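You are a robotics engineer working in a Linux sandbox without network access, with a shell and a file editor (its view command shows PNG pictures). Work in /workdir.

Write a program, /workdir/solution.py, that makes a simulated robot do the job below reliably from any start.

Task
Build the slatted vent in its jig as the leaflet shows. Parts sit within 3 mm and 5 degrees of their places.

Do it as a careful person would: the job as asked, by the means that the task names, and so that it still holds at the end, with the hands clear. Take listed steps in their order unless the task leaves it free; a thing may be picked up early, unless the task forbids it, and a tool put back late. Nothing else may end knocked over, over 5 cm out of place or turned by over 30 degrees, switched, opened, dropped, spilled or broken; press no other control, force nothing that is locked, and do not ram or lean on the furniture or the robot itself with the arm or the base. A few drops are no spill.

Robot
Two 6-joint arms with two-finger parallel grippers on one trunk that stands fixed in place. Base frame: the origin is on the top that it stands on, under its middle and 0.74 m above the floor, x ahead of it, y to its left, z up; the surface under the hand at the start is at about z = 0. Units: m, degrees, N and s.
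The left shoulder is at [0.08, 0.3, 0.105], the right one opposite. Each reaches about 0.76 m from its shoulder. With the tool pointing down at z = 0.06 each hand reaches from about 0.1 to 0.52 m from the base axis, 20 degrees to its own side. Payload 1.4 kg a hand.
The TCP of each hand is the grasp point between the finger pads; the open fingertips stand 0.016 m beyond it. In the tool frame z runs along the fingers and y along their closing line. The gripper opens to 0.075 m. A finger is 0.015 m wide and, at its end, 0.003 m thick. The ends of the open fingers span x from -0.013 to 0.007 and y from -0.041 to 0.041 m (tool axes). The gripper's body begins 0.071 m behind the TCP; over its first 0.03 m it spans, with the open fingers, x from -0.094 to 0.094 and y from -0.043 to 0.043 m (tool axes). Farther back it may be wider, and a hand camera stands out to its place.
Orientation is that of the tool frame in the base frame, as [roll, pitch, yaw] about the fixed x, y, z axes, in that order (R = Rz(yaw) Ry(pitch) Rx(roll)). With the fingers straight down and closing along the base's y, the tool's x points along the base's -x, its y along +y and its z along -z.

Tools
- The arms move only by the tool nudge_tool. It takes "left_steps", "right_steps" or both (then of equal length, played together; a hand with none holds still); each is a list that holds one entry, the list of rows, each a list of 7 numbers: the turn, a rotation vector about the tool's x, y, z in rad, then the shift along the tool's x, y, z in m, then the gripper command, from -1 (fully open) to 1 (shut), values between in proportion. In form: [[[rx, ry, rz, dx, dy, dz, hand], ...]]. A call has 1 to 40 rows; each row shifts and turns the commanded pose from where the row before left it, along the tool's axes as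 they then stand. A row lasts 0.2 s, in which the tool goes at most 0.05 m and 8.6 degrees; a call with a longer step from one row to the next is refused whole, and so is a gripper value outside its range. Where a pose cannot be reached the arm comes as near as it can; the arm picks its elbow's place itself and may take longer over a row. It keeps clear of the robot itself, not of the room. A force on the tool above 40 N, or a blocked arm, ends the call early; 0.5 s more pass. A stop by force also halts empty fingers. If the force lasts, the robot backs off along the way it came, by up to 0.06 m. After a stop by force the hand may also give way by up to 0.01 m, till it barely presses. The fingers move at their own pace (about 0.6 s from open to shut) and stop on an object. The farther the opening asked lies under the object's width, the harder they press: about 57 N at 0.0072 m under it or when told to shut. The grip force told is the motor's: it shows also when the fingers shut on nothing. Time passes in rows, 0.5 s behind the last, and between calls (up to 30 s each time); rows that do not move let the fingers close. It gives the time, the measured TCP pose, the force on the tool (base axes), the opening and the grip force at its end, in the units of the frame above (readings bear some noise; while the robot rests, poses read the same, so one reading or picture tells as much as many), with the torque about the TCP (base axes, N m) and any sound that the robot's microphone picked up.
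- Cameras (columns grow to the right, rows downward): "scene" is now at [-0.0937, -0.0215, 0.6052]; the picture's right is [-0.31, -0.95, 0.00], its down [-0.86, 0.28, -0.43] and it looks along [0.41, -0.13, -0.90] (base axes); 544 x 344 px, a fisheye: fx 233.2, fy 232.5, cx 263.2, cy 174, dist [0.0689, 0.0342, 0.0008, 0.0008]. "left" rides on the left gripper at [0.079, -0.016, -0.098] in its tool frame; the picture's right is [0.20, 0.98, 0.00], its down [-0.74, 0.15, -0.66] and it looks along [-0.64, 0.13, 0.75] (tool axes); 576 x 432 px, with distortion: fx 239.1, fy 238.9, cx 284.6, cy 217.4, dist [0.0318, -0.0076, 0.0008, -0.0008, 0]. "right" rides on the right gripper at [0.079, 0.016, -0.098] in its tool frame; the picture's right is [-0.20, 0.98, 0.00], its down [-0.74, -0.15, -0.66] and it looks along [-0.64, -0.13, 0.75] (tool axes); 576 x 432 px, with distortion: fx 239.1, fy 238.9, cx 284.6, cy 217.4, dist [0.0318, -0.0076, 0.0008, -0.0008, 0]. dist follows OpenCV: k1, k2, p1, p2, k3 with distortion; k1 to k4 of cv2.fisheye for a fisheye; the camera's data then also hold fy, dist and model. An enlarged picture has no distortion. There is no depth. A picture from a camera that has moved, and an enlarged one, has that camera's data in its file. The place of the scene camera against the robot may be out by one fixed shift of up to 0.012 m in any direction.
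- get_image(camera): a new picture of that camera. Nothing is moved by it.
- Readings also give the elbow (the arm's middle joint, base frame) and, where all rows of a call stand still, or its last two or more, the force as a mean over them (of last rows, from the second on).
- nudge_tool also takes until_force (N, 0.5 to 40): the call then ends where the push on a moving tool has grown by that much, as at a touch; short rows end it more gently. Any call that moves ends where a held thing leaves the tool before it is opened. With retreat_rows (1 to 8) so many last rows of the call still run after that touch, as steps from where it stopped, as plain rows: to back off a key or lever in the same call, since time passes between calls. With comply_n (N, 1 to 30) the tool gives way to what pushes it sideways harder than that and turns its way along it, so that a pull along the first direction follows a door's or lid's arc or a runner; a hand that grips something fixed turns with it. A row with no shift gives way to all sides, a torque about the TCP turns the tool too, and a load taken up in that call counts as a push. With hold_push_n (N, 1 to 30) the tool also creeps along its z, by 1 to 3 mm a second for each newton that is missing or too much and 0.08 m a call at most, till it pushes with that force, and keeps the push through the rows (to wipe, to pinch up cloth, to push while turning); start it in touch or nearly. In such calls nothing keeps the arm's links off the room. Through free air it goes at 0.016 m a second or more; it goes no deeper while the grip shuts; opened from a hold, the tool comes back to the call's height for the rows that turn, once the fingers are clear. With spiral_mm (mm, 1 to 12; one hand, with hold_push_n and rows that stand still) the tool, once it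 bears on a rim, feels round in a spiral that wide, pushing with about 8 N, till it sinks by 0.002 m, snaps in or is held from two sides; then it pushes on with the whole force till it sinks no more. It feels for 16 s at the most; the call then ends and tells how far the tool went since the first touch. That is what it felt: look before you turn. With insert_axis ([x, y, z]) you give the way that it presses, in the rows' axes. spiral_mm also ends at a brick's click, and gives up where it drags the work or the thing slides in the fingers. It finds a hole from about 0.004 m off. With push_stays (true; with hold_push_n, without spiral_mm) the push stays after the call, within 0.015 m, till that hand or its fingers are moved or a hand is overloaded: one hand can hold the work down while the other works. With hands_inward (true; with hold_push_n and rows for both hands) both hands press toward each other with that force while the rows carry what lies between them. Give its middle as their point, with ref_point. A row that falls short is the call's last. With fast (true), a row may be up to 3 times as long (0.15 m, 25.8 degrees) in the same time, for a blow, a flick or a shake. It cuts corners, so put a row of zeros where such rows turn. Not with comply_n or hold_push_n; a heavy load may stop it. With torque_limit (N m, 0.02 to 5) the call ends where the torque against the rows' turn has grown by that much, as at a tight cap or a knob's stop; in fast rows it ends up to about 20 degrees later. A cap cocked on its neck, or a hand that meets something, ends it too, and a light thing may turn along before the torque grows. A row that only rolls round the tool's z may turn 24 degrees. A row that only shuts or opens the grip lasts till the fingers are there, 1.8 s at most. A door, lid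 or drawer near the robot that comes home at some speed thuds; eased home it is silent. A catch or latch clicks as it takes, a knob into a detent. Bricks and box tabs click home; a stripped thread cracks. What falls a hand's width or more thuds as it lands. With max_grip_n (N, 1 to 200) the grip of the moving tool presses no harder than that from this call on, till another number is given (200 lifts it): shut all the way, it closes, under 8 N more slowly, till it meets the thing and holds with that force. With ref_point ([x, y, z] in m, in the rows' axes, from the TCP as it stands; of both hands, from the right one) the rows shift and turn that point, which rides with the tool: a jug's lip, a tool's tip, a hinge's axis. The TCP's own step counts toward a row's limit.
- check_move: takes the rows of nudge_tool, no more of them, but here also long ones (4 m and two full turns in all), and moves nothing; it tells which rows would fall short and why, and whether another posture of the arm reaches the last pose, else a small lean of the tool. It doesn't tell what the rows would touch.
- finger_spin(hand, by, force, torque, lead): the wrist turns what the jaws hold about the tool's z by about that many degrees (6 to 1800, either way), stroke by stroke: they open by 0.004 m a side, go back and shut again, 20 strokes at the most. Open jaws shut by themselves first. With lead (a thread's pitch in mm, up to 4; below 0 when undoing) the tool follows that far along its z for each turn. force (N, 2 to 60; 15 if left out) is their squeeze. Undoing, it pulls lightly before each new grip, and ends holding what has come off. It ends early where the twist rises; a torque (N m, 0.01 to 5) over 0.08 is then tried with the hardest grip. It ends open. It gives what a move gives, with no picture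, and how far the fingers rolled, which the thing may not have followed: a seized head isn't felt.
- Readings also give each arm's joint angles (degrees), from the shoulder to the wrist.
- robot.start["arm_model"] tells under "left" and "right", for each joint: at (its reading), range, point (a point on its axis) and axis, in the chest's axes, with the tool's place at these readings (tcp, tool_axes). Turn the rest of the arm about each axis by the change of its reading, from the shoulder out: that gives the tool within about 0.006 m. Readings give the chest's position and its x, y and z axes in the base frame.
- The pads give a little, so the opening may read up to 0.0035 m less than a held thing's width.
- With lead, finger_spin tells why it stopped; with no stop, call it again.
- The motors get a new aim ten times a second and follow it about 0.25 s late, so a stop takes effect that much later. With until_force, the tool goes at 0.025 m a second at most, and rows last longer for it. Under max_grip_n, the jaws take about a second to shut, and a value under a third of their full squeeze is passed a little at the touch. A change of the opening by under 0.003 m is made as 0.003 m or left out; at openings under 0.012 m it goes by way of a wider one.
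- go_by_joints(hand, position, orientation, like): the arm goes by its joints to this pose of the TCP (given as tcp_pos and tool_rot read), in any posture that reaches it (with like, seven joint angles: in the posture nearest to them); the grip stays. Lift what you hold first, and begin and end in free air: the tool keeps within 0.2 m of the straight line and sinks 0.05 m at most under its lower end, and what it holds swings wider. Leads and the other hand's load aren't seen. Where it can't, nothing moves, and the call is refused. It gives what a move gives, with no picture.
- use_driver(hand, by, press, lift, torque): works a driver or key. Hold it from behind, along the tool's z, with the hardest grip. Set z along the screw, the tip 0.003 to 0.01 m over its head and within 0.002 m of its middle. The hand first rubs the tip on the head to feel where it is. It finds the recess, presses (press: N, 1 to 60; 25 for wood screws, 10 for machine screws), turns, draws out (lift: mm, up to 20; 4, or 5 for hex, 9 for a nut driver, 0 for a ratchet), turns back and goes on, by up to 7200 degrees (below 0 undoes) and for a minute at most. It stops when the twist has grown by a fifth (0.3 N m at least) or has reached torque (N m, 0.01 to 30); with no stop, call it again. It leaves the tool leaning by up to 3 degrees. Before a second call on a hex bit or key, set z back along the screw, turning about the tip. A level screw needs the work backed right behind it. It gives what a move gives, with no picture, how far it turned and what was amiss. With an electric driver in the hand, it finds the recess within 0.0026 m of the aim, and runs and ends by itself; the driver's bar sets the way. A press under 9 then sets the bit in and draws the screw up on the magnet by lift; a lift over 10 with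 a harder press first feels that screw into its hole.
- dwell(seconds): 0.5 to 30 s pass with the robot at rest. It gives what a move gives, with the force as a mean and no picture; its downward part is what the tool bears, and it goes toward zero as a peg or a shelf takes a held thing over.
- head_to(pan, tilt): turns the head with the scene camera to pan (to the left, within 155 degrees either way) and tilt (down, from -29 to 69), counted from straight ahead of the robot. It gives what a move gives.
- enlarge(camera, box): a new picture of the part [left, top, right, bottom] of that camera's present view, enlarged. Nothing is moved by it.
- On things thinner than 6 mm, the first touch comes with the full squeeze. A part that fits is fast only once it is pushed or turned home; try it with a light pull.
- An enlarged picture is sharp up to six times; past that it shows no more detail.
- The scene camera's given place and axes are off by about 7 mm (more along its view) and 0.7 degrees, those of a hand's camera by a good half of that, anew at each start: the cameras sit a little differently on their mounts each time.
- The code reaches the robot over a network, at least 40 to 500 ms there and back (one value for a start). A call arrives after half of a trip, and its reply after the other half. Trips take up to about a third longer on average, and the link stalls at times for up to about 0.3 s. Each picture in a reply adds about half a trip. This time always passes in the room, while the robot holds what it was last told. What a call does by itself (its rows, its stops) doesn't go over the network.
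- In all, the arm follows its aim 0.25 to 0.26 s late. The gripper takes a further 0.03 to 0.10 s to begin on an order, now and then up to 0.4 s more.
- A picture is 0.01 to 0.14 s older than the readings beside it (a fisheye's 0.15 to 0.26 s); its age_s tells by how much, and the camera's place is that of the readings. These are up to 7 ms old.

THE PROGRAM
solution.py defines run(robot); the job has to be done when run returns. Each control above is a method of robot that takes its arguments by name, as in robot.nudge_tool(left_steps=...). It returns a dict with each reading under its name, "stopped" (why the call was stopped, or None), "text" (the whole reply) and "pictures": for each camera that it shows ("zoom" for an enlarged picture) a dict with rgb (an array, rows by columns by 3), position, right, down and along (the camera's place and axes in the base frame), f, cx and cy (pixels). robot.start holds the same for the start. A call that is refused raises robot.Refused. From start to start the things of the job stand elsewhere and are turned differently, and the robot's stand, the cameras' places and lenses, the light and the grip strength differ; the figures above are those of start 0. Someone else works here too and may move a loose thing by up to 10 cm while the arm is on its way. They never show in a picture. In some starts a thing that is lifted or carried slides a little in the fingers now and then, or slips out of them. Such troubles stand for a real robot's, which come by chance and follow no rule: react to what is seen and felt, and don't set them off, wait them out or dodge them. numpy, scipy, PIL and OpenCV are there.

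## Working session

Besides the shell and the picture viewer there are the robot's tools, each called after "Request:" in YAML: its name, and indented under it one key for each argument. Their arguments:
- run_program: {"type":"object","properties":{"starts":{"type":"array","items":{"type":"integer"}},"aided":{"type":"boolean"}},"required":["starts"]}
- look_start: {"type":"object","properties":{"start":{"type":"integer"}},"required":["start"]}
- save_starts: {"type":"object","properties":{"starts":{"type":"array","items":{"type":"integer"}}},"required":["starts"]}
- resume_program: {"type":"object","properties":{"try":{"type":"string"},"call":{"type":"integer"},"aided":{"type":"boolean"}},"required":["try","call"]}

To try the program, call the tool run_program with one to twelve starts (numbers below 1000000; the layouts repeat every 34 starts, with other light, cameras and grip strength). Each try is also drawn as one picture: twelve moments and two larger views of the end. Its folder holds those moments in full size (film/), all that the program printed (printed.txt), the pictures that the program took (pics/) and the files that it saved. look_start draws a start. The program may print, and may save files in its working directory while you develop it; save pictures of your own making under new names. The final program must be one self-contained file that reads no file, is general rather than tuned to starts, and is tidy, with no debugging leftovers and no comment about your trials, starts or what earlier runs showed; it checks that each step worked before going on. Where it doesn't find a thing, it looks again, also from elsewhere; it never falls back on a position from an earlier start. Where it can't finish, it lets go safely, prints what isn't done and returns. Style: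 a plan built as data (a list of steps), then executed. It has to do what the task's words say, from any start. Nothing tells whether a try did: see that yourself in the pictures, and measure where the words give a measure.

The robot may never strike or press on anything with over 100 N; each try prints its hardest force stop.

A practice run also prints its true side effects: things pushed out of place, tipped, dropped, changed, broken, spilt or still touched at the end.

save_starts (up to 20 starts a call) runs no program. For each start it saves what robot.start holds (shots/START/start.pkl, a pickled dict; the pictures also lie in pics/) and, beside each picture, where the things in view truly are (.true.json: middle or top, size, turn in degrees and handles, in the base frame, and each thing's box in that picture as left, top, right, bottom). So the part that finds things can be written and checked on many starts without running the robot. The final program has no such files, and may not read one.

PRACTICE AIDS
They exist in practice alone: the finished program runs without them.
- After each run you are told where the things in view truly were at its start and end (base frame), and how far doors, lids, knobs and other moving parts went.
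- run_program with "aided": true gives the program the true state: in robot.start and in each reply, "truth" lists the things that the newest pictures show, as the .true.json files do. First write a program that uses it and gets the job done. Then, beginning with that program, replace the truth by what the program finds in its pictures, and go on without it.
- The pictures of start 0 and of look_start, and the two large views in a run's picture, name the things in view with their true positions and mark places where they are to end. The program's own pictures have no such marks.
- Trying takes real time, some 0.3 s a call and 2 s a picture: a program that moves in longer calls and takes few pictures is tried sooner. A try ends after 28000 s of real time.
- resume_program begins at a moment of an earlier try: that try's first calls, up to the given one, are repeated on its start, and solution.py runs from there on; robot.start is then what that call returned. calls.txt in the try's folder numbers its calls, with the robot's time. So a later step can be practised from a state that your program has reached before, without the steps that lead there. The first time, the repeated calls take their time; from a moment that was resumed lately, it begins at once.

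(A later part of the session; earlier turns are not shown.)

```bash
cd /workdir; cat src/b_parts.py; sed -n 1,88p src/f_find.py; sed -n 150,306p src/f_find.py
```

```text
# ---------------------------------------------------------------- the kit, in mm

# Mean and spread of each material's colour against the bench: red over blue, green, brightness (all logs).
COLOURS = {"bench": ((0, 0, -0.1), (0.09, 0.04, 0.5)),
           "jig": ((0.48, -0.065, -0.25), (0.06, 0.025, 0.4)),
           "holder": ((0.63, 0.01, -0.05), (0.08, 0.028, 0.4)),
           "pine": ((0.72, 0.07, 0.2), (0.13, 0.028, 0.45)),
           "cedar": ((1.12, -0.12, -0.5), (0.16, 0.05, 0.6)),
           "green": ((0.27, 0.3, 0), (0.1, 0.08, 0.6)),
           "paper": ((0.35, -0.01, 0.55), (0.05, 0.025, 0.25)),
           "robot": ((0.31, -0.01, -0.6), (0.07, 0.03, 0.4))}

JIG_TOP, GROOVE_FLOOR, FRAME_TOP = 18.0, 12.0, 58.0
JAMB_X, BOARD_Y, DOWEL_Y = 69.2, 122.2, 136.6
SLAT_MOUTHS = 65.7 - 34.0 * np.arange(6)
SLAT_SLIDE = 52.0
DOWEL_SLIDE = 22.0


def both(half):
    return -half, half


def jig_shape():
    top = (GROOVE_FLOOR, JIG_TOP)
    solids = [box(both(98.1), both(165.3), (0, GROOVE_FLOOR)), box(both(59.6), both(115.4), top)]
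    for s in (-1, 1):
        solids += [box((s * 78.75, s * 98.1), both(165.3), top), box(both(78.75), (s * 145.9, s * 165.3), top),
                   box(both(59.6), (s * 129.0, s * 145.9), top)]
    return Shape(solids, "jig")


def jamb_shape(side):
    """A jamb with its housings on the given side: two upright ones and six stopped ones at 45 degrees."""
    face, inner, outer, gap = (3 * side, 9 * side), 115.75, 128.6, 6.65 / np.sqrt(2)
    drop = SLAT_SLIDE / np.sqrt(2)
    low = 23 - drop - gap / 2
    solids = [box(both(145), (-9 * side, 3 * side), both(23)), box(both(inner), face, (-23, low)),
              box((-145, -outer), face, both(23)), box((outer, 145), face, both(23))]
    left = [(-inner, low), (-inner, 23)]
    for mouth in -SLAT_MOUTHS:
        foot, stop = (mouth - gap - 23 + low, low), (mouth - drop + gap / 2, low)
        solids += [prism(left + [(mouth - gap, 23), foot], 1, face),
                   prism([foot, stop, (stop[0] - gap, low + gap)], 1, face)]
        left = [stop, (mouth + gap, 23)]
    solids.append(prism(left + [(inner, 23), (inner, low)], 1, face))
    return Shape(solids, "pine", [((x, 0, 23), 4.28, 1) for x in both(DOWEL_Y)], pitch=3)


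def board_shape(half, ease, taper, colour):
    """A board whose top and bottom edges are eased all round."""
    x, y, z = half
    return Shape([np.vstack([box(both(x), both(y), both(z - taper)),
                             box(both(x - ease), both(y - ease), both(z))])], colour, pitch=3)


def dowel_shape():
    return Shape([np.vstack([rod(4.04, both(17.2)), rod(2.9, both(19))])], "pine", pitch=2)


def facing_shape(half, hole, lap, side):
    """A facing whose ends are halved; they keep the half on the given side."""
    return Shape([box(both(half), both(18), (0, 6 * side)), box(both(lap), both(18), (0, -6 * side))],
                 "green", [((x, 0, max(0, 6 * side)), 4.66, 1) for x in both(hole)])


# Twins are the turns that leave a part unchanged; play is how far off it may meet its seat and still go in.
# The fingers reach grip_depth down its faces, at one of the offsets along it and with one of the leans.
Kind = namedtuple("Kind", "name shape count twins play grip_depth grip_offsets leans")
HALF_TURNS = [pose(), rot("z", 180)]
BOX_TURNS = HALF_TURNS + [rot("x", 180), rot("y", 180)]
ROD_TURNS = [rot("z", a) @ rot("x", b) for b in (0, 180) for a in range(0, 360, 15)]
LONG_GRIPS, SHORT_GRIPS = (0, 20, -20, 40, -40, 65, -65), (0, 15, -15, 35, -35)
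LEANS = (0, 10, -10, 20, -20, 30, 40, 50)
NEAR_JAMB = Kind("near jamb", jamb_shape(1), 1, [pose()], 1.5, 24, LONG_GRIPS, LEANS)
FAR_JAMB = NEAR_JAMB._replace(name="far jamb", shape=jamb_shape(-1))
BOARD = Kind("end board", board_shape((65.55, 6, 23), 1.2, 1.6, "pine"), 2, BOX_TURNS, 1.4, 20, SHORT_GRIPS, LEANS)
SLAT = Kind("slat", board_shape((65.35, 3, 24), 1.1, 2.2, "cedar"), 6, BOX_TURNS, 1.9, 12, (0, 15, -15), LEANS)
DOWEL = Kind("dowel", dowel_shape(), 4, ROD_TURNS, 1.2, 11, (0,), (0, 10, 20, 30, 40))
LONG_FACING = Kind("long facing", facing_shape(154.5, DOWEL_Y, 118, -1), 2, HALF_TURNS, 1.6, 8.5, LONG_GRIPS, LEANS)
SHORT_FACING = Kind("short facing", facing_shape(87.2, JAMB_X, 50.7, 1), 2, HALF_TURNS, 1.4, 8.5, SHORT_GRIPS, LEANS)
KIT = [NEAR_JAMB, FAR_JAMB, BOARD, SLAT, DOWEL, LONG_FACING, SHORT_FACING]

JIG = jig_shape()
Holder = namedtuple("Holder", "name shape kind places")
RACK = Holder("slat rack", Shape([box(both(76), both(113.8), (0, 15.7))], "holder"), SLAT,
              [pose((0, (95 - 38 * k) * MM, 28 * MM)) for k in range(6)])
BLOCK_HOLES = [57 - 38 * k for k in range(4)]
BLOCK = Holder("dowel block", Shape([box(both(18.1), both(76.3), (0, 14))], "holder",
                                    [((0, y, 14), 4.3, 1) for y in BLOCK_HOLES]), DOWEL,
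               [pose((0, y * MM, 22 * MM)) for y in BLOCK_HOLES])
HOLDERS = (RACK, BLOCK)

# The bench's two shelves, from the jig; and the leaflet, from the middle of its foot.
SHELF_BOARDS = [((248, 657), (115, 132))] + [(ys, (0, 115)) for ys in ((248, 266), (441, 459), (637, 657))]
SHELVES = [Shape([box((281, 530), side * np.array(ys), zs)], "pine", pitch=200)
           for side in (-1, 1) for ys, zs in SHELF_BOARDS]
SHELF_UNDERSIDE = 0.115
BENCH_AREA = (0.34, -0.585, 0.705)
LEAFLET = Shape([box((0, 60), both(230), (-30, 340))], "paper", pitch=200)
LEAFLET_LEAN = 23


# ---------------------------------------------------------------- the robot's own shapes, in mm

FINGERTIP = np.array([1, 0, 16]) * MM
FULL_OPENING = 0.075


def finger_shape(side, near_rail):
    """A finger with its pad at y = 0; its carriage rides on the rail near the camera or on the other."""
    tip, knee = box((-4.9, 6.6), (0, 2.8), [16]), box((-29.5, 7.8), (0.8, 7.2), [-13])
    shoulder = box((-71.5, 7.2), (4.4, 24.4), [-52.7])
    solids = [np.vstack([tip, knee]), np.vstack([knee, shoulder]), box((-93, 7.2), (4.4, 24.4), (-62, -52.7)),
              box((-27.6, 7.2) if near_rail else (-93, -44.5), (-33.5, 24.4), (-67.7, -62))]
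    return Shape([solid * [1, side, 1] for solid in solids], "robot", pitch=3)


def camera_shape(mount):
    """A hand's camera and the bar that carries it, in the tool's frame."""
    case = apply(mount, box(both(14), both(14), (-22, -3)) * MM) / MM
    joint = box(both(5.5), both(5.5), both(5.5))
    return Shape([case, np.vstack([joint + case.mean(0) - (0, 0, 3), joint + (-44, 0, -133)])], "robot", pitch=8)


FINGERS = {hand: [finger_shape(side, (side > 0) == (hand == "left")) for side in (-1, 1)] for hand in HANDS}
PALM = Shape([box((-96, 4), both(44), (-86, -69)), rod(34, (-190, -86)) + [-44, 0, 0],
              box((-95, -70), both(16), (-112, -86))], "robot", pitch=12)
STAND = [Shape([solid], "robot", pitch=200) for solid in (
    box(both(58), both(58), (0, 40)), box((-110, 30), both(35), (0, 660)),
    box((25, 100), (190, 410), (0, 10)), box((25, 100), (-410, -190), (0, 10)))]
LINK_SHAPES = [Shape([solid], "robot", pitch=30) for solid in (
    box(both(60), both(60), (-105, 40)),
    box(both(45), both(50), (-40, 305)),
    np.vstack([box((-85, 40), both(45), (-40, 60)), box((-100, -20), both(45), (270, 280))]),
    box(both(70), both(42), (-35, 110)))]


# ---------------------------------------------------------------- finding things on the bench

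CELL = 2 * MM
BENCH_X, BENCH_Y = np.arange(0.04, 0.68, CELL), np.arange(-0.76, 0.76, CELL)


def on_a_top(T, mm, degrees, loose=0.01):
    """Covariance of a thing at T that may slide and turn on a level top, and rise or tip by `loose`."""
    axes = np.kron(np.eye(2), T[:3, :3].T)
    return axes @ spread((mm, mm, loose), (loose, loose, degrees)) @ axes.T


def postures(kind, lying):
    """The different ways in which a part rests with the same footprint, upright or lying."""
    tip = pose() if not lying else rot("y" if kind is DOWEL else "x", 90)
    found = []
    for flip in BOX_TURNS:
        if not any(apart(tip @ flip, other @ twin)[1] < DEG for other in found for twin in kind.twins):
            found.append(tip @ flip)
    return found


def all_postures(kind):
    return postures(kind, False) + postures(kind, True)


def posture_of(part):
    """The part's pose in the nearest level frame; of its equal turns, the part is given the one that fits."""
    twin, posture = max(itertools.product(part.kind.twins, all_postures(part.kind)),
                        key=lambda pair: round((part.world @ pair[0] @ inv(pair[1]))[2, 2], 4))
    part.T, part.cov = part.T @ twin, spread_from(twin, part.cov)
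    return posture


def is_near(kind, A, B, mm, degrees):
    """Whether two poses of a part are about the same, but for its equal turns."""
    return apart(A, B)[0] < mm * MM and any(apart(A, B @ twin)[1] < degrees * DEG for twin in kind.twins)


def look_alikes(kind):
    return [other for other in KIT if np.allclose(other.shape.high, kind.shape.high)]


def is_jamb(part):
    return part.kind in (NEAR_JAMB, FAR_JAMB)


def shading(views, jamb, others, due=0.0):
    """How well light and dark in the views follow the hollows in a jamb's top or bottom, whichever they see.

    Hollows that show with less than the share `due` of the full contrast count against it. In the upright face
    of a lying jamb they may catch the light, and so be the lighter.
    """
    total = 0.0
    for view in views:
        eye = view.camera.world[:3, 3]
        facing = unit(apply(inv(jamb.world), eye))[2]
        points, hollow = jamb.shape.face(UP * facing)
        strips, points = np.unique(points[:, 1], return_inverse=True)[1], apply(jamb.world, points)
        pixels = view.pixels_of(points)
        shown = view.inside(pixels, 2) & (first_hits(others, eye, points - eye)[0] > 1)
        if abs(facing) > 0.3 and (shown & ~hollow).any():
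            light, hollow, strips = np.log(sample(view.rgb, pixels[shown]).mean(1) + 12), hollow[shown], strips[shown]
            darker = np.clip((np.median(light[~hollow]) - light) / 0.2, -1, 1)
            contrast = np.abs(darker) if abs(jamb.world[2, 1]) > 0.93 else darker
            pattern = hollow - np.bincount(strips, hollow)[strips] / np.bincount(strips)[strips]
            total += pattern @ (contrast - due * pattern)
    return total


def fit_reading(views, reading, others):
    """Fits one reading of a part. A jamb's outline hardly fixes it lengthwise, so each reading seeks its own place."""
    if is_jamb(reading):
        Fit(views, [reading], others + [reading], [reading]).run((12, 5), search=True)
    return Fit(views, [reading], others + [reading], [reading]).run((4,))


def best_reading(views, part, others, kinds):
    """Of the kinds and postures that have a part's outline, the one that the views bear out best, with its fit."""
    def evidence(reading, fit):
        return fit.evidence() + (2 * shading(views, reading, others) if is_jamb(reading) else 0)

    readings = [Part(kind, part.T @ flip, part.parent, part.cov) for kind in kinds for flip in postures(kind, False)]
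    return max(((reading, fit_reading(views, reading, others)) for reading in readings),
               key=lambda pair: evidence(*pair))

            return []
        filled = np.c_[columns, rows, np.ones(len(rows))]
        inner = np.maximum(np.rint(size[:2] / CELL).astype(int) - 1, 1) // 2 * 2 + 1
        outer = inner + 8
        peaks = []
        for yaw in np.arange(0, 180, np.clip(0.6 / size[:2].max(), 2.5, 8)):
            spin = cv2.getRotationMatrix2D((0, 0), -yaw, 1)
            spin[:, 2] = outer[::-1] / 2 - (filled @ spin.T).min(0)
            turned = cv2.warpAffine(plan, spin, np.int32((filled @ spin.T).max(0) + outer[::-1] / 2).tolist())
            within, around = (cv2.boxFilter(turned, -1, cells[::-1].tolist(), normalize=False,
                                            borderType=cv2.BORDER_CONSTANT) for cells in (inner, outer))
            score = within / inner.prod() - 0.6 * (around - within) / (outer.prod() - inner.prod())
            rows, columns = np.nonzero((score > 0.3) & (score == cv2.dilate(score, np.ones((7, 7), np.uint8))))
            cells = np.c_[columns, rows, np.ones(len(rows))] @ cv2.invertAffineTransform(spin).T
            peaks += [(score[r, c], BENCH_X[0] + CELL * v, BENCH_Y[0] + CELL * u, yaw)
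                      for r, c, (u, v) in zip(rows, columns, cells)]
        places = []
        for _, x, y, yaw in sorted(peaks, reverse=True):
            gaps = [np.hypot(x - p, y - q) + abs((yaw - r + 90) % 180 - 90) * DEG * size[:2].max() / 2
                    for p, q, r in places]
            if len(places) < count and all(gap > 0.02 for gap in gaps):
                places.append((x, y, yaw))
        return places

    def find_fixture(self, name, shape, known, holder=None, camera=None):
        """A fixture and the parts that a holder offers, or None. With camera, that frame is fitted too."""
        colours = [shape.colour] + ([holder.kind.shape.colour] if holder else [])
        fits = []
        for x, y, yaw in self.footprints(colours, shape.high - shape.low, 0, known, 5):
            T = pose((x, y, 0)) @ rot("z", (yaw + 90) % 180 - 90)
            fixture = Body(name, shape, T, cov=on_a_top(T, 8, 2))
            things = [fixture] + [Part(holder.kind, place, fixture) for place in (holder.places if holder else [])]
            fits.append(Fit(self.views, things, known + things, [fixture]).run((24, 8, 4), search=True))
        fit = max(fits, key=Fit.evidence, default=None)
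        if fit and camera:
            fit = Fit(self.views, fit.watched, fit.bodies, fit.frames + [camera]).run((10, 4))
        if fit is None or fit.support()[0] < 0.36:
            return None
        fit.watched[0].cov = on_a_top(fit.watched[0].T, 1, 0.4)
        return fit.watched

    def find_part(self, kinds, known, may_have_fallen):
        """The best borne-out part that is of one of these kinds and not among the known things, or None.

        It stands upright on the bench or, if it may have fallen, lies on any side and on top of anything.
        """
        found = []
        for kind in kinds:
            alike = [other for other in look_alikes(kind) if other in kinds]
            if kind is alike[0]:
                found += [self._confirm(guess, alike, known) for guess in self._guesses(kind, known, may_have_fallen)]
        return max(filter(None, found), key=lambda entry: entry[0], default=(0, None))[1]

    def _guesses(self, kind, known, may_have_fallen):
        size = kind.shape.size_in(pose())
        standing = [pose((x, y, size[2] / 2)) @ rot("z", yaw)
                    for x, y, yaw in self.footprints([kind.shape.colour], size, 0, known, 6)]
        fallen = [Part(kind, T, cov=spread(4, 6 if kind is DOWEL else (7, 3, 3)), is_adrift=True)
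                  for T in (self._fallen_poses(kind, known, standing) if may_have_fallen else [])]
        return [Part(kind, T, cov=on_a_top(T, 4, 3)) for T in standing] + fallen

    def _fallen_poses(self, kind, known, tried):
        poses = list(tried)
        plain_side_up = min(postures(kind, True), key=lambda posture: kind.shape.face(posture[2, :3])[1].sum())
        for posture, floor in itertools.product((pose(), plain_side_up), self.FLOORS):
            size = kind.shape.size_in(posture)
            for x, y, yaw in self.footprints([kind.shape.colour], size, floor, known, 3):
                T = self._at_rest(kind, pose((x, y, floor + size[2] / 2)) @ rot("z", yaw) @ posture, posture, known)
                if T is not None and not any(is_near(kind, T, other, 5, 5) for other in poses):
                    poses.append(T)
        return poses[len(tried):]

    def _at_rest(self, kind, T, posture, known):
        """How a part that is seen at T would rest on the known things; None if that is not at about this height."""
        middle, along, size = T[:3, 3], (T @ inv(posture))[:3, 0], kind.shape.size_in(posture)
        level = pose(middle) @ rot("z", np.arctan2(along[1], along[0]) / DEG)
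        grid = box(*[np.linspace(-half, half, int(half / 0.003) + 2) for half in size[:2] / 2 - MM], [0])
        sky = middle * (1, 1, 0) + 5 * UP
        tops = 5 * (1 - np.minimum(first_hits([body for body in known if body.exact], sky,
                                              apply(level, grid) * (1, 1, 0) - sky)[0], 1))
        height, *slopes = linprog([1, 0, 0], -np.c_[np.ones(len(grid)), grid[:, :2]], -tops, bounds=(None, None)).x
        rest = level @ rot("y", -np.arctan(slopes[0]) / DEG) @ rot("x", np.arctan(slopes[1]) / DEG)
        rise, sight = height + size[2] / 2 / rest[2, 2] - middle[2], middle - self.eye
        aside = np.cross(sight, along)
        rest[:3, :3] = turn(-UP * (aside @ rest[:3, 0]) / (aside @ np.cross(UP, rest[:3, 0]))) @ rest[:3, :3]
        return shifted(rest, sight * rise / sight[2]) @ posture if abs(rise) < 0.014 else None

    def _confirm(self, guess, kinds, known):
        """Fits a guess; gives how clearly the views bear it out and the part, or None if they do not."""
        if Fit(self.views, [guess], known + [guess], [guess]).run((14, 5), search=True).support()[0] < 0.25:
            return None
        part, fit = best_reading(self.views, guess, known, kinds)
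        support, count = fit.support()
        support -= 0.08 * sum(is_near(part.kind, other.T, part.T, 8, 8)
                              for other in self.mistaken if other.kind is part.kind)
        if support < 0.45:
            return None
        if guess.is_adrift:
            part.is_adrift, part.cov = True, 4 * fit.cov_of(part) + spread(1.5, 1.5)
            posture = posture_of(part)
            rest = self._at_rest(part.kind, part.T, posture, known)
            has_sunk = rest is not None and rest[2, 3] > part.T[2, 3]
            is_at_rest = rest is not None and is_near(part.kind, rest, part.T, 20 if has_sunk else 6, 9)
            part.T, support = (rest, support - 0.03) if is_at_rest else (part.T, support - 0.1)
        else:
            part.cov = on_a_top(part.T, 1.5, 0.6, 0.05)
        filling = self.filling(part, known)
        return ((support - 0.3) * np.sqrt(count) * filling ** 2, part) if filling > 0.6 else None

    def colour_seen(self, part, others, if_nowhere):
        """How well the part's colour shows (0 to 1) where it should stand out from what is behind it."""
        inner, colour, values = apply(part.world, 0.7 * part.shape.points[::4]), part.shape.colour, []
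        is_alike = np.array([body.shape.colour == colour for body in others] + [False])
        for view, odds in zip(self.views, self.odds):
            eye, pixels = view.camera.world[:3, 3], view.pixels_of(inner)
            distance, behind = first_hits(others, eye, inner - eye)
            shown = view.inside(pixels) & (distance > 1) & ~is_alike[behind]
            values += list(sample(odds[colour] + odds["holder"] * (colour == "pine"), pixels)[shown])
        return np.mean(values) if len(values) > 10 else if_nowhere

    def filling(self, part, known):
        """How well the part's colour shows where the part should be; nil if a known thing takes its place."""
        overlap = -Obstacles(known).distances(apply(part.world, 0.7 * part.shape.points[::4])).min()
        return self.colour_seen(part, known, 0) if overlap < (3.5 if part.is_adrift else 1.5) * MM else 0

    def find_leaflet(self):
        """The leaflet that leans behind the jig, by the line of its foot; or None."""
        paper = cv2.blur(self._plan(self._masks(["paper"], []), 0), (3, 5)) > 0.7
        paper &= (BENCH_X > self.jig.T[0, 3] + 0.12)[:, None] & (np.abs(BENCH_Y - self.jig.T[1, 3]) < 0.3)
        columns = np.flatnonzero(paper.any(0))
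        if len(columns) < 50:
            return None
        xs, ys = BENCH_X[paper[:, columns].argmax(0)] - 4 * MM, BENCH_Y[columns] - np.median(BENCH_Y[columns])
        lines = [(np.percentile(xs - slope * ys, 15), slope) for slope in np.linspace(-0.3, 0.3, 41)]
        x, slope = max(lines, key=lambda line: (np.abs(xs - line[0] - line[1] * ys) < 3 * MM).sum())
        T = pose((x, np.median(BENCH_Y[columns]), 0)) @ rot("z", -np.arctan(slope) / DEG) @ rot("y", LEAFLET_LEAN)
        return Body("leaflet", LEAFLET, T, exact=False)


class Obstacles:
    """The boxes round some bodies, for clearance checks."""

    def __init__(self, bodies):
        middles = [body.world @ pose((body.shape.low + body.shape.high) / 2) for body in bodies]
        self.back = np.array([inv(T) for T in middles]).reshape(-1, 4, 4)
        self.halves = np.array([(body.shape.high - body.shape.low) / 2 for body in bodies]).reshape(-1, 1, 3)

    def distances(self, points, floor=True):
        """Each point's distance from the nearest box or from the bench (0.03 at most); negative inside."""
        middle = (points.min(0) + points.max(0)) / 2
        radius = np.linalg.norm(points - middle, axis=1).max()
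        beyond = np.abs(self.back[:, :3, :3] @ middle + self.back[:, :3, 3]) - self.halves[:, 0]
        near = np.linalg.norm(np.maximum(beyond, 0), axis=1) < radius + 0.03
        back = self.back[near]
        beyond = np.abs(points @ back[:, :3, :3].transpose(0, 2, 1) + back[:, None, :3, 3]) - self.halves[near]
        distance = np.sqrt((np.maximum(beyond, 0) ** 2).sum(2)) + np.minimum(beyond.max(2), 0)
        return np.minimum(distance.min(0, initial=0.03), points[:, 2] if floor else 0.03)
```

```bash
cd /workdir; cat src/j_do.py; cat /tmp/f1.py; cat /tmp/j5.py; cat /tmp/j2.py; ls runs
```

```text
# ---------------------------------------------------------------- working a held part into its seat

class Seating:
    """Brings the part that an arm holds from above its seat down into it."""

    GAP = 7 * MM
    # The pushes that are tried in turn: how far beyond home each aims (mm), and what helps it.
    PUSHES = ((2, None), (4, None), (5, "shift"), (6, "wiggle"),
              (5, "shift"), (8, "wiggle"), (7, "shift"), (10, "wiggle"))

    def __init__(self, bench, step, stand):
        self.bench, self.step, self.stand, self.arm, self.part = bench, step, stand, stand.arm, stand.arm.held
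        way_out = bench.way_out(step)
        self.axis, self.slide, self.way_in = unit(way_out), np.linalg.norm(way_out), step.ways_in[0]
        heights = apply(bench.seat(step) @ stand.twin, self.part.shape.corners) @ self.axis
        self.lowest = self.part.shape.corners[heights < heights.min() + 0.3 * MM]

    def underside(self):
        """The corners of the part that go in first, in the tool's frame."""
        return apply(self.part.T, self.lowest)

    def tool(self, way=pose()):
        return self.bench.seat(self.step) @ way @ self.stand.twin @ inv(self.part.T)

    def tool_out(self, out, aside=0):
        return shifted(self.tool(), self.axis * out + aside)

    def entry(self):
        return self.tool(self.way_in[0])

    def look(self):
        self.bench.watch_load(self.arm, apply(self.entry(), self.underside()))

    def still_out(self):
        corners = apply(self.part.T, self.part.shape.corners)
        return (apply(self.arm.tool.T, corners) - apply(self.tool(), corners))[:, 2].max() / self.axis[2]

    def has_entered(self):
        return self.still_out() < self.slide - 2.2 * MM

    def wiggle(self, size, aside=0):
        arm, tool = self.arm, self.tool_out(self.still_out(), aside)
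        arm.wiggle(arm.landing(tool, self.underside(), arm.SHOULDER | arm.FINE)[0], size)

    def enter(self):
        """Sets the part on the mouth of its guides and works it in; tells whether it has entered."""
        arm = self.arm
        arm.go([arm.raised(arm.joints_for(self.entry()), self.GAP)], pace=0.01)
        arm.settle(arm.landing(self.entry(), self.underside(), arm.SHOULDER | arm.FINE)[0], arm.FINE)
        shoulder = arm.aim(self.look, self.entry, self.underside, self.step.kind.play * MM / 2)
        arm.way_back = self.axis
        arm.lower(shoulder + 7 * MM / arm.lever(arm.joints))
        if len(self.way_in) > 1:
            arm.follow([arm.joints_for(self.tool(way)) for way in self.way_in[1:]], pace=0.002)
        self.look()
        for size in (0.7, 1.3):
            if not self.has_entered():
                self.wiggle(size)
                arm.lower(arm.joints[1] + 2 * MM / arm.lever(arm.joints))
                self.look()
        return self.has_entered()

    def aside(self, count, remedy):
        """How far to the side the part is pressed in this push; the later the push, the more firmly."""
        nestle = self.bench.jig.T[:3, :3] @ self.step.nestle * min(1 + count / 2, 2.5)
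        along = self.part.world[:3, 0]
        downhill = along * (-np.sign(along[2]) if abs(along[2]) > 0.6 * DEG else (-1) ** (count // 2))
        shift = downhill * (2.5 * MM + 0.3 * np.linalg.norm(nestle)) * (remedy == "shift")
        return nestle + shift

    def push_home(self):
        """Pushes the part home, or nearly. Where one end hangs, it eases off and shifts the part towards the other."""
        arm, short = self.arm, self.stand.short
        for count, (push, remedy) in enumerate(self.PUSHES):
            aside = self.aside(count, remedy)
            if count and aside.any():
                arm.ease(self.tool_out(min(self.still_out() + 0.7 * MM, self.slide - 3.8 * MM), aside))
            aside *= self.still_out() < self.slide - 2.7 * MM
            arm.follow(arm.line(self.tool_out(short - push * MM, aside)), pace=0.005)
            if remedy == "wiggle":
                self.wiggle(0.7, aside)
            self.look()
            if self.still_out() < 1.2 * short + 2.5 * MM:
                return True
            if self.still_out() > self.slide - 1.4 * MM:
                return False
        return self.still_out() < short + 7.5 * MM

    def back_out(self):
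        self.arm.follow(self.arm.line(self.tool_out(self.slide + 3 * MM)), pace=0.004)
        self.arm.way_back = None

    def run(self):
        """Tries up to four times. A part that is only being put aside may then stay where it has come down."""
        for tries_left, way_in in zip((3, 2, 1, 0), itertools.cycle(self.step.ways_in)):
            self.way_in = way_in
            if (self.enter() and self.push_home()) or not (tries_left or self.step.name in STEPS):
                return
            self.back_out()
        raise Setback(f"the {self.step.name} does not go in")


# ---------------------------------------------------------------- doing the job

class Builder:
    """Carries out the steps of the plan, and sets right what goes wrong."""

    # Places of the left hand from the jig (x, y, z, heading, least lean); the right hand's are their mirror images.
    BEARINGS = ((0, 0.1, 0.17, -20, 18), (0.02, 0.04, 0.12, -70, 18))
    LOOKOUTS = ((0.11, 0.2, 0.12, -90, 0), (-0.04, 0.18, 0.13, -90, 0),
                (0.04, 0.28, 0.13, 0, 0), (-0.03, 0.33, 0.13, 70, 0))
    TURNS_FOR_A_STEP = 20

    def __init__(self, robot):
        self.arms = [Arm(robot, hand) for hand in HANDS]
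        self.bench = Bench(robot, self.arms)
        self.planner = Planner(self.bench)
        self.turns = Counter()

    def prepare(self):
        for arm in self.arms:
            arm.calibrate_camera()
            arm.go([arm.raised(arm.joints, 0.1), arm.parked])
            arm.fall_in_step()
        self.bench.find_jig()
        for arm, place in itertools.product(self.arms, self.BEARINGS):
            self.look_from(arm, *place)
        if self.bench.misses_any():
            self.search()

    # -- getting about

    def travel(self, arm, *goals):
        """Takes the arm to the first of these readings to which it has a clear way."""
        route = next(filter(None, (self.planner.route(arm, goal) for goal in goals)), None)
        if not route:
            raise Setback(f"the {arm.hand} arm has no clear way")
        arm.go(route, pace=0.03 if arm.held else 0.04)

    def withdraw(self, arm, distance):
        """Takes the hand back the way it came in, and a little up."""
        tool = shifted(arm.tool.T, arm.way_back * distance)
        line = arm.line(tool) if room_of(arm.joints_for(tool)) > DEG else [arm.raised(arm.joints, distance)]
        rise = lifted(arm, tool, 0.015, arm.opening, self.planner.obstacles())
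        arm.way_back = None
        arm.follow(line + [arm.raised(line[-1], 0.015) if rise is None else rise], pace=0.008)

    def park(self, but=None):
        """Takes the arms out of the way; where one of them hems in the other, it goes first."""
        for arm, other in itertools.permutations(self.arms):
            if arm is not but and not arm.is_parked:
                if not other.is_parked and not self.planner.route(arm, arm.parked):
                    self.travel(other, other.parked)
                self.travel(arm, arm.parked)
            if arm is not but and not arm.in_step:
                arm.fall_in_step()

    def look_from(self, arm, x, y, z, heading, least_lean):
        """Takes the hand to a place, if it can get there, and looks; tells whether it did."""
        side = np.sign(ARM_BASE[arm.hand][1])
        for lean in range(least_lean, 31, 6):
            tool = pointing_down(apply(self.bench.jig.T, (x, side * y, z)), side * heading, lean)
            joints = arm.joints_for(tool)
            if reach_cost(arm, tool) < np.inf and arm.clearance(joints, arm.opening, self.planner.obstacles()) > 0.01:
                self.park(but=arm)
                self.travel(arm, joints)
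                self.bench.look(arm)
                return True
        return False

    def search(self):
        """Looks over the bench with the scene camera and then, while parts are missing, with the hands' cameras."""
        self.park()
        self.bench.survey()
        for arm, place in itertools.product(self.arms, self.LOOKOUTS):
            if self.bench.misses_any() and self.look_from(arm, *place):
                self.bench.survey_by_hand(arm)

    def approach(self, part, stand, sink=0.0):
        """Steers the fingers by sight to their stand at a part, from above."""
        arm = stand.arm
        tips = FINGERTIP + box(both(0.015), both(stand.opening / 2), [0])

        def tool():
            return tilted(part.world @ stand.hold.tool, stand.tilt)

        def look():
            fit = self.bench.look(arm)
            support, count = fit.support(part)
            if part in self.bench.loose and part.parent is None and count >= 15 and support < 0.3:
                self.bench.forget(part)
                raise Setback(f"the {part.name} is not where it was")
            if self.bench.has_changed:
                raise Setback("a part has been moved")
            if part.is_adrift and clearance_coming_down(arm, tool(), stand.opening, self.planner.obstacles()) < -4 * MM:
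                raise Setback(f"the fingers have no room at the {part.name}")
            return fit

        self.park(but=arm)
        arm.asked_opening = stand.opening
        self.travel(arm, lifted(arm, tool(), LIFT, stand.opening, self.planner.obstacles()))
        self.bench.check_reading(part, look().views)
        arm.go([arm.raised(arm.joints_for(tool()), part.kind.grip_depth * MM + 0.012)])
        shoulder = arm.aim(look, tool, lambda: tips, 1.5 * MM)
        arm.way_back = UP
        for _ in range(3):
            arm.lower(shoulder + sink / arm.lever(arm.joints))
            look()
            shoulder = arm.landing(tool(), tips, arm.SHOULDER)[0][1]
            left = (shoulder - arm.joints[1]) * arm.lever(arm.joints)
            if left > 12 * MM:
                raise Setback(f"something is in the way of the {arm.hand} hand")
            if left < 1.5 * MM - sink:
                break

    @staticmethod
    def close_on(part, stand):
        stand.arm.set_opening(0)
        return -4 * MM < stand.arm.opening - width_in(part.kind, stand.hold.tool) < 2.5 * MM

    @staticmethod
    def let_go(arm, opening):
        """Opens the fingers without strain in the arm."""
        arm.relax()
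        arm.set_opening(opening)
        arm.held = None

    # -- the legs of a way

    def pick(self, part, stand):
        arm, is_thin = stand.arm, part.shape.size_in(part.world)[2] < 0.01
        part.T = part.T @ stand.twin
        self.approach(part, stand, sink=2 * MM * is_thin)
        if not self.close_on(part, stand):
            self.bench.forget(part)
            raise Setback(f"the fingers did not close on the {part.name}")
        self.bench.loose.remove(part)
        self.bench.take(arm, part)
        self.bench.watch_load(arm)
        obstacles, start, top = self.planner.obstacles(), arm.tool.T.copy(), min(LIFT, self.bench.headroom(part))
        rise = [lifted(arm, start, share * top, arm.opening, obstacles) for share in (0.1, 0.2, 0.4, 0.7, 1)]
        arm.follow([joints for joints in rise if joints is not None] or [arm.raised(arm.joints, top)], pace=0.012)
        arm.way_back = None
        self.bench.watch_load(arm)

    def seat(self, step, stand):
        arm, part, bench = stand.arm, stand.arm.held, self.bench
        seating = Seating(bench, step, stand)
        self.park(but=arm)
        self.travel(arm, lifted(arm, seating.entry(), LIFT / 2, arm.opening, self.planner.obstacles()))
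        bench.watch_load(arm)
        seating.run()
        self.let_go(arm, stand.opening)
        part.attach(None, spread(1, 1))
        if step.name in STEPS:
            bench.seated[step.name] = part
        else:
            part.T = bench.seat(step) @ stand.twin
            part.cov, part.was_missed = on_a_top(part.T, 2, 1, 0.05), False
            bench.loose.append(part)
        self.withdraw(arm, (part.kind.grip_depth + 8) * MM)
        if step.name in STEPS:
            bench.check_seated(arm, step)
        else:
            bench.look(arm)

    def hand_over(self, place, giver, stand):
        arm, part, bench = stand.arm, giver.held, self.bench
        hold, clear = stand.twin @ stand.hold.tool, (part.kind.grip_depth + 14) * MM
        self.park(but=giver)
        self.travel(giver, giver.joints_for(place @ inv(part.T)))
        bench.watch_load(giver)
        part.is_adrift, part.cov = True, part.cov + spread_from(part.T, giver.tool.cov) + spread(3, 1.5)
        arm.asked_opening = stand.opening
        stand_offs = [arm.joints_for(drawn_back(part.world @ hold, share * Planner.RUN_UP)) for share in (2, 1.5, 1)]
        self.travel(arm, *[joints for joints in stand_offs if room_of(joints) > 3 * DEG])
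        arm.way_back = -arm.tool.T[:3, 2]
        arm.go(arm.line(drawn_back(part.world @ hold, Planner.RUN_UP)), pace=0.012)
        bench.check_reading(part, bench.watch_offer(arm, giver).views)
        for back in (clear, clear, clear / 2, 0, 0):
            arm.follow(arm.line(drawn_back(part.world @ hold, back)), pace=0.005)
            bench.watch_offer(arm, giver)
        if not self.close_on(part, stand):
            raise Setback(f"the fingers did not close on the {part.name}")
        part.T = part.T @ stand.twin
        bench.take(arm, part)
        arm.way_back, giver.way_back = None, -giver.tool.T[:3, 2]
        self.let_go(giver, giver.opening + 0.02)
        self.withdraw(giver, Planner.RUN_UP)
        bench.watch_load(arm)

    def push(self, part, stand, shift):
        arm, bench = stand.arm, self.bench
        step = next((STEPS[name] for name, seated in bench.seated.items() if seated is part), None)
        self.approach(part, stand)
        arm.follow(arm.line(shifted(arm.tool.T, shift)), pace=0.005)
        if step:
            part.presses += 1
            arm.wiggle(arm.joints, 0.5)
        else:
            part.T, bench.has_changed = shifted(part.T, shift - unit(shift) * 0.01), True
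        arm.way_back = unit(2 * UP - unit(shift))
        self.withdraw(arm, 0.025)
        if step:
            bench.check_seated(arm, step)

    def let_down(self, arm):
        """Lowers the held part till it meets what is beneath it, and leaves it there."""
        obstacles, points = self.planner.obstacles(), apply(arm.held.world, arm.held.shape.points[::5])
        drop = next(drop for drop in np.arange(0, 1, 2 * MM) if obstacles.distances(points - drop * UP).min() <= 0)
        arm.follow(arm.line(shifted(arm.tool.T, -drop * UP)), pace=0.005)
        self.let_go(arm, arm.opening + 10 * MM)
        arm.way_back, self.bench.has_changed = UP, True
        self.withdraw(arm, 0.03)

    def carry_out(self, way):
        actions = {Pick: self.pick, Seat: self.seat, HandOver: self.hand_over, Push: self.push, LetDown: self.let_down}
        try:
            for leg in way.legs:
                actions[type(leg)](*leg)
        except Setback:
            self.planner.distrust(way)
            raise

    # -- after a setback

    def free_hands(self):
        """Draws the hands back, puts down what they hold, and parks them."""
        for arm in self.arms:
            if not arm.is_parked:
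                arm.relax()
            if arm.has_load:
                arm.held.is_adrift = False
            else:
                arm.held = None
                arm.set_opening(arm.asked_opening or arm.opening + 10 * MM)
            if arm.way_back is not None:
                self.withdraw(arm, 0.06 if arm.held else 0.035)
        for arm in self.arms:
            if arm.held:
                self.attempt(self.park, arm)
                self.carry_out(self.planner.way_to_rest(arm))
        self.park()

    def take_stock(self, step):
        """Finds out anew where everything is. Fallen parts are sought first, as they may hide seated ones."""
        self.park()
        self.bench.find_in_seat(step, Bench.CLEARLY_THERE)
        self.search()
        if not self.bench.check_frame():
            self.search()
        self.bench.find_in_seat(step, Bench.CLEARLY_ABSENT / 2)

    def recover(self, step):
        self.free_hands()
        self.take_stock(step)

    # -- the steps

    def undone(self):
        return [step for step in PLAN if not self.bench.is_home(step)]

    def next_step(self):
        return next(iter(self.undone()), None)

    def advance(self, step):
        """Brings a part to the step's seat, or nearer to it."""
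        bench, part = self.bench, self.bench.seated.get(step.name)
        if part and part.presses >= 3:
            bench.loose.append(bench.seated.pop(step.name))
            part.presses, part.is_adrift = 0, True
        if bench.has_changed or bench.missing(step.kind) > 0:
            self.take_stock(step)
        if self.next_step() is step:
            self.carry_out(self.planner.way_for(step))
        if not self.next_step():
            self.park()
            bench.check_frame()

    @staticmethod
    def attempt(action, *arguments):
        """Tells whether the action went through; a refused call or a fit that fails is a setback like any other."""
        try:
            action(*arguments)
            return True
        except Exception as trouble:
            print(f"Setback: {trouble}.")
            return False

    def build(self):
        """Works at the first step that is not done, till all are done or one has had all its turns."""
        while (step := self.next_step()) and self.turns[step.name] < self.TURNS_FOR_A_STEP:
            self.turns[step.name] += 1
            if not self.attempt(self.advance, step):
                any(self.attempt(self.recover, step) for _ in range(3))


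def run(robot):
    builder = Builder(robot)
    if builder.attempt(builder.prepare) or builder.bench.jig:
        builder.build()
        any(builder.attempt(builder.free_hands) for _ in range(3))
    undone = ", ".join(step.name for step in builder.undone())
    print(f"Not done: {undone}." if undone else "The vent is built.")
# first survey of unaided runs: how the facings are read
exec(open('/workdir/src/dev.py').read())
for run in sys.argv[1:]:
    if os.path.exists(f'runs/{run}/log.txt'):
        B,views=load(sorted(glob.glob(f'runs/{run}/survey_*.pkl'),key=lambda f:int(f.split('_')[-1][:-4]))[0]); S=Survey(views,[],B.jig)
        B.loose=[p for p in B.loose if p.shape.colour!='green']
    else:
        calls=[l.split() for l in open(f'runs/{run}/calls.txt')]
        first=[int(c[0]) for c in calls if c[-1]=='enlarge'][0]
        R=Replay(run,pic_index(run,first)-1); B=Bench(R,[]); got=[]
        B.find_missing=lambda s,**k:got.append(s); B.find_jig(); S=got[0]; views=S.views
    while p:=S.find_part([k for k in (LONG_FACING,SHORT_FACING) if B.missing(k)>0],B.bodies(),False): B.loose.append(p)
    out=[]
    for p in B.loose:
        if p.shape.colour!='green': continue
        others=B.bodies(but=p); ev={}
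        for flip in postures(p.kind,False):
            r=Part(p.kind,p.T@flip,p.parent,on_a_top(p.T,4,3)); f=Fit(views,[r],others+[r],[r]).run((4,)); ev[r.T[2,2]>0]=(f.evidence(),*f.support())
        out.append('%s%s y%.2f %.0f-%.0f=%.0f'%(p.name[0],'' if p.T[2,2]>0 else ' FLIPPED',p.T[1,3],ev[True][0],ev[False][0],ev[True][0]-ev[False][0]))
    print(run,' | '.join(out),flush=True)
# the real check on all cached looks
exec(open('/workdir/src/dev.py').read())
n=0
for f in sorted(glob.glob('/tmp/jc/*.pkl'))[int(sys.argv[1])::2]:
    b,part,views=load(f); n+=1
    for v in views: v.rgb=v.rgb.astype(np.float32)
    k,T=part.kind,part.T.copy()
    try: b.check_reading(part,views)
    except Setback as e: print(os.path.basename(f),k.name,'->',part.name,np.diag(inv(T)@part.T)[:3].round(),flush=True)
print(n,'looks')
__name__='x'; exec(open('/tmp/j1.py').read())
def save(o,name,robot):
    ids={id(v):k for k,v in registry(robot).items()}
    class P(pickle.Pickler):
        def persistent_id(s,o): return ids.get(id(o))
    P(open(name,'wb')).dump(o)
for run,what,c,up in list(cases(24))[int(sys.argv[1])::2]:
    out=f'/tmp/jc/{what}_{run}_{c}.pkl'
    if os.path.exists(out): continue
    try:
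        R=Replay(run,pic_index(run,c)); b,arm,a,k,st=load(f'runs/{run}/lk/{c:04d}.pkl',R)
        if what=='offer': part=[o.held for o in b.arms if o.held][0]
        elif what=='seated': part=b.seated[st]
        else: part=min((p for p in b.loose if is_jamb(p)),key=lambda p:np.linalg.norm(p.world[:3,3]-arm.tool.T[:3,3]+(0,0,.07)))
        views=b.look(arm,*a).views
        if what=='seated': b._fit_in_guides(part,STEPS[st],views)
        for v in views: v.rgb=v.rgb.astype(np.float16)
        save((b,part,views),out,R)
    except Exception as e: print(run,what,c,repr(e))
001_start0
003_start0
004_start0
005_start0
006_start0
007_start0
007_start1
009_start2
010_start10
010_start11
010_start13
010_start16
010_start18
010_start4
011_start3
012_start3
013_start3
014_start3
015_start3
016_start2
016_start5
016_start6
016_start7
017_start2
017_start5
017_start6
018_start0
018_start1
018_start10
018_start12
018_start13
018_start14
018_start15
018_start16
018_start4
018_start6
018_start7
018_start8
019_start10
019_start3
020_start0
020_start1
020_start12
020_start14
020_start15
020_start16
020_start17
020_start18
020_start4
020_start6
020_start7
020_start9
021_start10
021_start11
021_start13
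021_start16
021_start17
021_start18
021_start19
021_start2
021_start3
021_start4
021_start5
021_start8
022_start34
022_start35
022_start36
022_start37
022_start38
022_start39
022_start40
022_start41
022_start42
022_start43
022_start44
022_start45
023_start34
023_start35
023_start36
023_start37
023_start38
023_start39
023_start40
023_start41
023_start42
023_start43
023_start44
023_start45
024_start35
024_start46
024_start47
024_start48
024_start49
024_start50
024_start51
024_start52
024_start53
024_start68
024_start70
024_start71
025_start20
025_start21
025_start22
025_start23
025_start24
025_start25
025_start26
025_start27
025_start28
025_start29
025_start30
025_start31
026_start30
027_start30
028_start54
028_start55
028_start56
028_start57
028_start58
028_start59
028_start60
028_start61
028_start62
028_start63
028_start64
028_start65
029_start34
029_start36
029_start38
029_start41
029_start43
029_start45
029_start47
029_start50
029_start52
029_start55
029_start58
029_start64
030_start50
031_start38
032_start32
032_start33
032_start66
032_start67
032_start69
032_start72
032_start73
032_start74
032_start75
032_start76
032_start77
032_start78
033_start67
033_start79
033_start80
033_start81
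033_start82
033_start83
033_start84
033_start85
033_start86
033_start87
033_start88
033_start89
```

```bash
cd /workdir; cat /tmp/j1.py; cat /tmp/j3.py; cat src/dev.py; sed -n 1,60p src/debug.py; cat runs/033_start80/printed.txt; ls runs/033_start80 | head; df -h /tmp | tail -1
```

```text
# collects close looks at jambs: approach, hand-over, seated
exec(open('/workdir/src/dev.py').read())
import re
def cases(lo):
    for f in sorted(glob.glob('/workdir/runs/*/log.txt')):
        run=f.split('/')[-2]
        if int(run[:3])<lo or int(run[:3]) in (26,27): continue
        L=open(f).read().splitlines(); last=''
        for i,l in enumerate(L):
            if ' PICK ' in l: last=l
            if 'jamb' not in last.split(' at ')[0]: continue
            if ' PICK ' in l:
                c=[int(m.split()[0]) for m in L[i+1:i+14] if ' look ' in m]
                up=re.search(r'up (\[.*?\])',l).group(1)
                if c: yield run,'pick',c[0],up
            if 'HAND_OVER' in l:
                h=l.split(']')[1].split()[0][0]; c=[int(m.split()[0]) for m in L[i+1:i+12] if 'look %s '%h in m]
                if c: yield run,'offer',c[0],''
            if 'SEATED' in l and 'jamb out' in l:
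                c=[int(m.split()[0]) for m in L[i-4:i] if ' look ' in m]
                if c: yield run,'seated',c[-1]-1,''
if __name__=='__main__':
    from collections import Counter
    C=list(cases(24)); print(Counter(c[1] for c in C),Counter(c[3] for c in C if c[1]=='pick').most_common(5))
exec(open('/workdir/src/dev.py').read())
def shading2(views, part, others, side):
    points, hollow = part.shape.face(side)
    strip = np.unique(points[:, 1:], axis=0, return_inverse=True)[1].ravel()
    points, total = apply(part.world, points), np.zeros(2)
    for view in views:
        eye, pixels = view.camera.world[:3, 3], view.pixels_of(points)
        shown = view.inside(pixels, 2) & (first_hits(others, eye, points - eye)[0] > 1)
        if (shown & ~hollow).any():
            light = np.log(sample(view.rgb, pixels[shown]).mean(1) + 12)
            darker = np.clip((np.median(light[~hollow[shown]]) - light) / 0.2, -1, 1)
            share = np.bincount(strip[shown], hollow[shown]) / np.maximum(np.bincount(strip[shown]), 1)
            pattern = hollow[shown] - share[strip[shown]]; total += (darker @ pattern, pattern @ pattern)
    return total
def facing_side(view,part):
    eye=apply(inv(part.world),view.camera.world[:3,3]); return np.array([0,0,np.sign(eye[2])]),abs(eye[2])/np.linalg.norm(eye)
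res={}
for f in sorted(glob.glob('/tmp/jc/*.pkl'))[int(sys.argv[1])::2]:
    b,part,views=load(f)
    for v in views: v.rgb=v.rgb.astype(np.float32)
    others=b.bodies(but=part); rows=[]; t=time.time()
    for kind in (part.kind,[k for k in (NEAR_JAMB,FAR_JAMB) if k is not part.kind][0]):
        for flip in BOX_TURNS:
            r=Part(kind,part.T@flip,part.parent,spread((5,1,1),(1,0.7,0.7)))
            Fit(views,[r],others+[r],[r]).run((12,5),search=True); fit=Fit(views,[r],others+[r],[r]).run((4,))
            sh=np.zeros(2)+sum(shading2([v],r,others,facing_side(v,r)[0]) for v in views if facing_side(v,r)[1]>0.3)
            rows.append((fit.evidence(),*fit.support(),*sh))
    res[os.path.basename(f)[:-4]]=(np.array(rows),part.world[2,:3],part.name,time.time()-t)
pickle.dump(res,open(f'/tmp/j3_{sys.argv[1]}.pkl','wb'))
import glob,pickle,json,sys,time,os
for f in sorted(glob.glob('/workdir/src/[a-z]_*.py')):
    exec(compile(open(f).read(),f,'exec'),globals())
sys.path.insert(0,'/workdir/src')
from mont import mont
np.set_printoptions(precision=2,suppress=True,linewidth=200)
def draw(fit,view,scale=1,label=''):
    im=np.clip(view.rgb,0,255).astype(np.uint8)[:,:,::-1].copy()
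    if scale!=1: im=cv2.resize(im,None,fx=scale,fy=scale,interpolation=cv2.INTER_CUBIC)
    for e in fit.edges:
        if e.view is not view: continue
        px=project(view.lens,apply(inv(view.camera.world)@e.body.world,e.points)); s=e.support()
        for p,q in zip(px,s):
            cv2.circle(im,tuple(np.rint(((p+0.5)*scale-0.5)*16).astype(int)),16,(0,255,0) if q>0.3 else (0,0,255),-1,cv2.LINE_AA,4)
    cv2.putText(im,label,(5,15),0,0.5,(0,255,255),1)
    return im
def s6(d): return '[%6.2f %6.2f %6.2f | %5.2f %5.2f %5.2f]'%(*(d[:3]*1e3),*(d[3:]/DEG))
def rectify(view,T,xs,ys,ppm=8):
    X,Y=np.meshgrid(np.arange(xs[0],xs[1],1/ppm),np.arange(ys[1],ys[0],-1/ppm))
    P=np.stack([X,Y,0*X],-1)*MM
    px=project(view.lens,apply(inv(view.camera.world)@T,P))
    im=(np.clip(sample(view.rgb,px),0,255)*view.inside(px)[...,None]).astype(np.uint8)[:,:,::-1].copy()
    for x in range(int(np.ceil(xs[0])),int(xs[1])):
        u=int((x-xs[0])*ppm); cv2.line(im,(u,0),(u,10 if x%5==0 else 4),(255,255,255),1)
        if x%10==0: cv2.putText(im,str(x),(u-10,24),0,0.4,(255,255,255),1)
    for y in range(int(np.ceil(ys[0])),int(ys[1])):
        v=int((ys[1]-y)*ppm); cv2.line(im,(0,v),(10 if y%5==0 else 4,v),(255,255,255),1)
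        if y%10==0: cv2.putText(im,str(y),(12,v+4),0,0.4,(255,255,255),1)
    return im
from PIL import Image
def picture(png):
    d=json.load(open(png[:-4]+'.json')); d={k:(np.array(v) if isinstance(v,list) else v) for k,v in d.items()}
    d['rgb']=np.array(Image.open(png).convert('RGB')); return d
def run_pics(run):
    return [f for f in sorted(glob.glob(glob.glob(f'/workdir/runs/{run}')[0]+'/pics/*.png'),key=lambda f:int(os.path.basename(f).split('_')[0])) if not os.path.basename(f).startswith('000')]
class Replay:
    """serves a run's pictures in order from the k-th on"""
    def __init__(s,run,k=0): s.files=run_pics(run); s.k=k; s.start=None
    def _next(s):
        f=s.files[s.k]; s.k+=1; return {'pictures':{os.path.basename(f)[:-4].split('_')[1]:picture(f)}}
    def get_image(s,**k): return s._next()
    def enlarge(s,**k): return s._next()
    def head_to(s,**k): pass
    def dwell(s,**k): pass
def registry(robot):
    g=globals(); R={k:v for k,v in g.items() if isinstance(v,(type,Shape,Kind,Holder))}
    for k in KIT: R['shape '+k.name]=k.shape
    for h in (RACK,BLOCK): R['shape '+h.name]=h.shape
    for nm,L in (('SH',SHELVES),('ST',STAND),('LK',LINK_SHAPES),('FL',FINGERS['left']),('FR',FINGERS['right'])):
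        for i,v in enumerate(L): R[nm+str(i)]=v
    R['robot']=robot; R['Refused']=RuntimeError; return R
def load(name,robot=None):
    R=registry(robot)
    class U(pickle.Unpickler):
        def persistent_load(s,k): return R[k]
    return U(open(name,'rb')).load()
def pic_index(run,call):
    """index in run_pics of the picture of that call"""
    n=[int(l.split()[0]) for l in open(glob.glob(f'/workdir/runs/{run}')[0]+'/calls.txt') if l.split()[-1] in('get_image','enlarge')]
    return n.index(call)
def wire(im,view,shape,T,col=(0,255,255),scale=1):
    for s in shape.solids:
        for a,b,*_ in s.edges:
            p=view.pixels_of(apply(T,np.array([a,b])))
            cv2.line(im,*[tuple(np.rint(((q+.5)*scale-.5)*16).astype(int).tolist()) for q in p],col,1,cv2.LINE_AA,4)
# ---- development only: logging, overlays, checkpoints
import json,pickle,time,os,traceback,io
np.set_printoptions(precision=2,suppress=True,linewidth=220)
RESUME=None; STOP=None; PICS=True; VERB=False; DROPS={}
#CONFIG
class Proxy:
    def __init__(s,r): s.r=r; s.start=r.start; s.Refused=r.Refused; s.n=0; s.pics=0; s.truth=[]; s.clock=0; s.last=None
    def __getattr__(s,k):
        def f(**kw):
            s.n+=1; s.pics+=k in('get_image','enlarge'); rep=getattr(s.r,k)(**kw); s.clock=rep.get('clock',s.clock); s.last=rep
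            if rep.get('truth') and rep.get('pictures'): s.truth=rep['truth']
            if rep.get('stopped'): log('STOPPED',rep['stopped'])
            snd=[l for l in rep.get('text','').splitlines() if 'sound' in l.lower() or 'heard' in l.lower()]
            if snd: log('SOUND',snd)
            return rep
        return f
_T0=time.time(); _P=None; _L=None; _depth=0
def log(*a):
    global _L
    if _L is None: _L=open('log.txt','w')
    print('%4d %5.0f'%(_P.n if _P else 0,_P.clock if _P else 0),' '*_depth+' '.join(str(x) for x in a),file=_L,flush=True)
def s6(d): return '[%5.1f %5.1f %5.1f|%5.2f %5.2f %5.2f]'%(*(d[:3]*1e3),*(d[3:]/DEG))
def registry():
    g=globals(); R={k:v for k,v in g.items() if isinstance(v,(type,Shape,Kind,Holder))}
    for k in KIT: R['shape '+k.name]=k.shape
    for h in (RACK,BLOCK): R['shape '+h.name]=h.shape
    for nm,L in (('SH',SHELVES),('ST',STAND),('LK',LINK_SHAPES),('FL',FINGERS['left']),('FR',FINGERS['right'])):
        for i,v in enumerate(L): R[nm+str(i)]=v
    R['robot']=_P; R['Refused']=_P.Refused; return R
def save(b,name):
    ids={id(v):k for k,v in registry().items()}
    class P(pickle.Pickler):
        def persistent_id(s,o): return ids.get(id(o))
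    P(open(name,'wb')).dump(b)
def load(name):
    R=registry()
    class U(pickle.Unpickler):
        def persistent_load(s,k): return R[k]
    return U(open(name,'rb')).load()
def draw(fit,view,label=''):
    im=np.clip(view.rgb,0,255).astype(np.uint8)[:,:,::-1].copy()
    for e in fit.edges:
        if e.view is not view: continue
        px=project(view.lens,apply(inv(view.camera.world)@e.body.world,e.points)); s=e.support()
        for p,q in zip(px,s): cv2.circle(im,tuple(int(v) for v in np.rint(p*16)),10,(0,255,0) if q>0.3 else (0,0,255),-1,cv2.LINE_AA,4)
    cv2.putText(im,label,(5,15),0,0.5,(0,255,255),1)
    return im
def wrap(cls,name,before=None,after=None,indent=0):
    if not hasattr(cls,name): return
    f=getattr(cls,name)
    def g(self,*a,**k):
        global _depth
        c=before(self,*a,**k) if before else None
        _depth+=indent
        try: r=f(self,*a,**k)
        except Setback as e:
            if not getattr(e,'told',0): log('SETBACK',e); e.told=1
            raise
        finally: _depth-=indent
        if after: after(self,c,r,*a,**k)
Setback: the short facing is not to be seen in the right hand.
Setback: the short facing is not to be seen in the left hand.
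Setback: the right short facing does not go in.
The vent is built.
calls.txt
film
film.png
pics
printed.txt
solution.py
/dev/vda        252G   57G   26G  70% /
```

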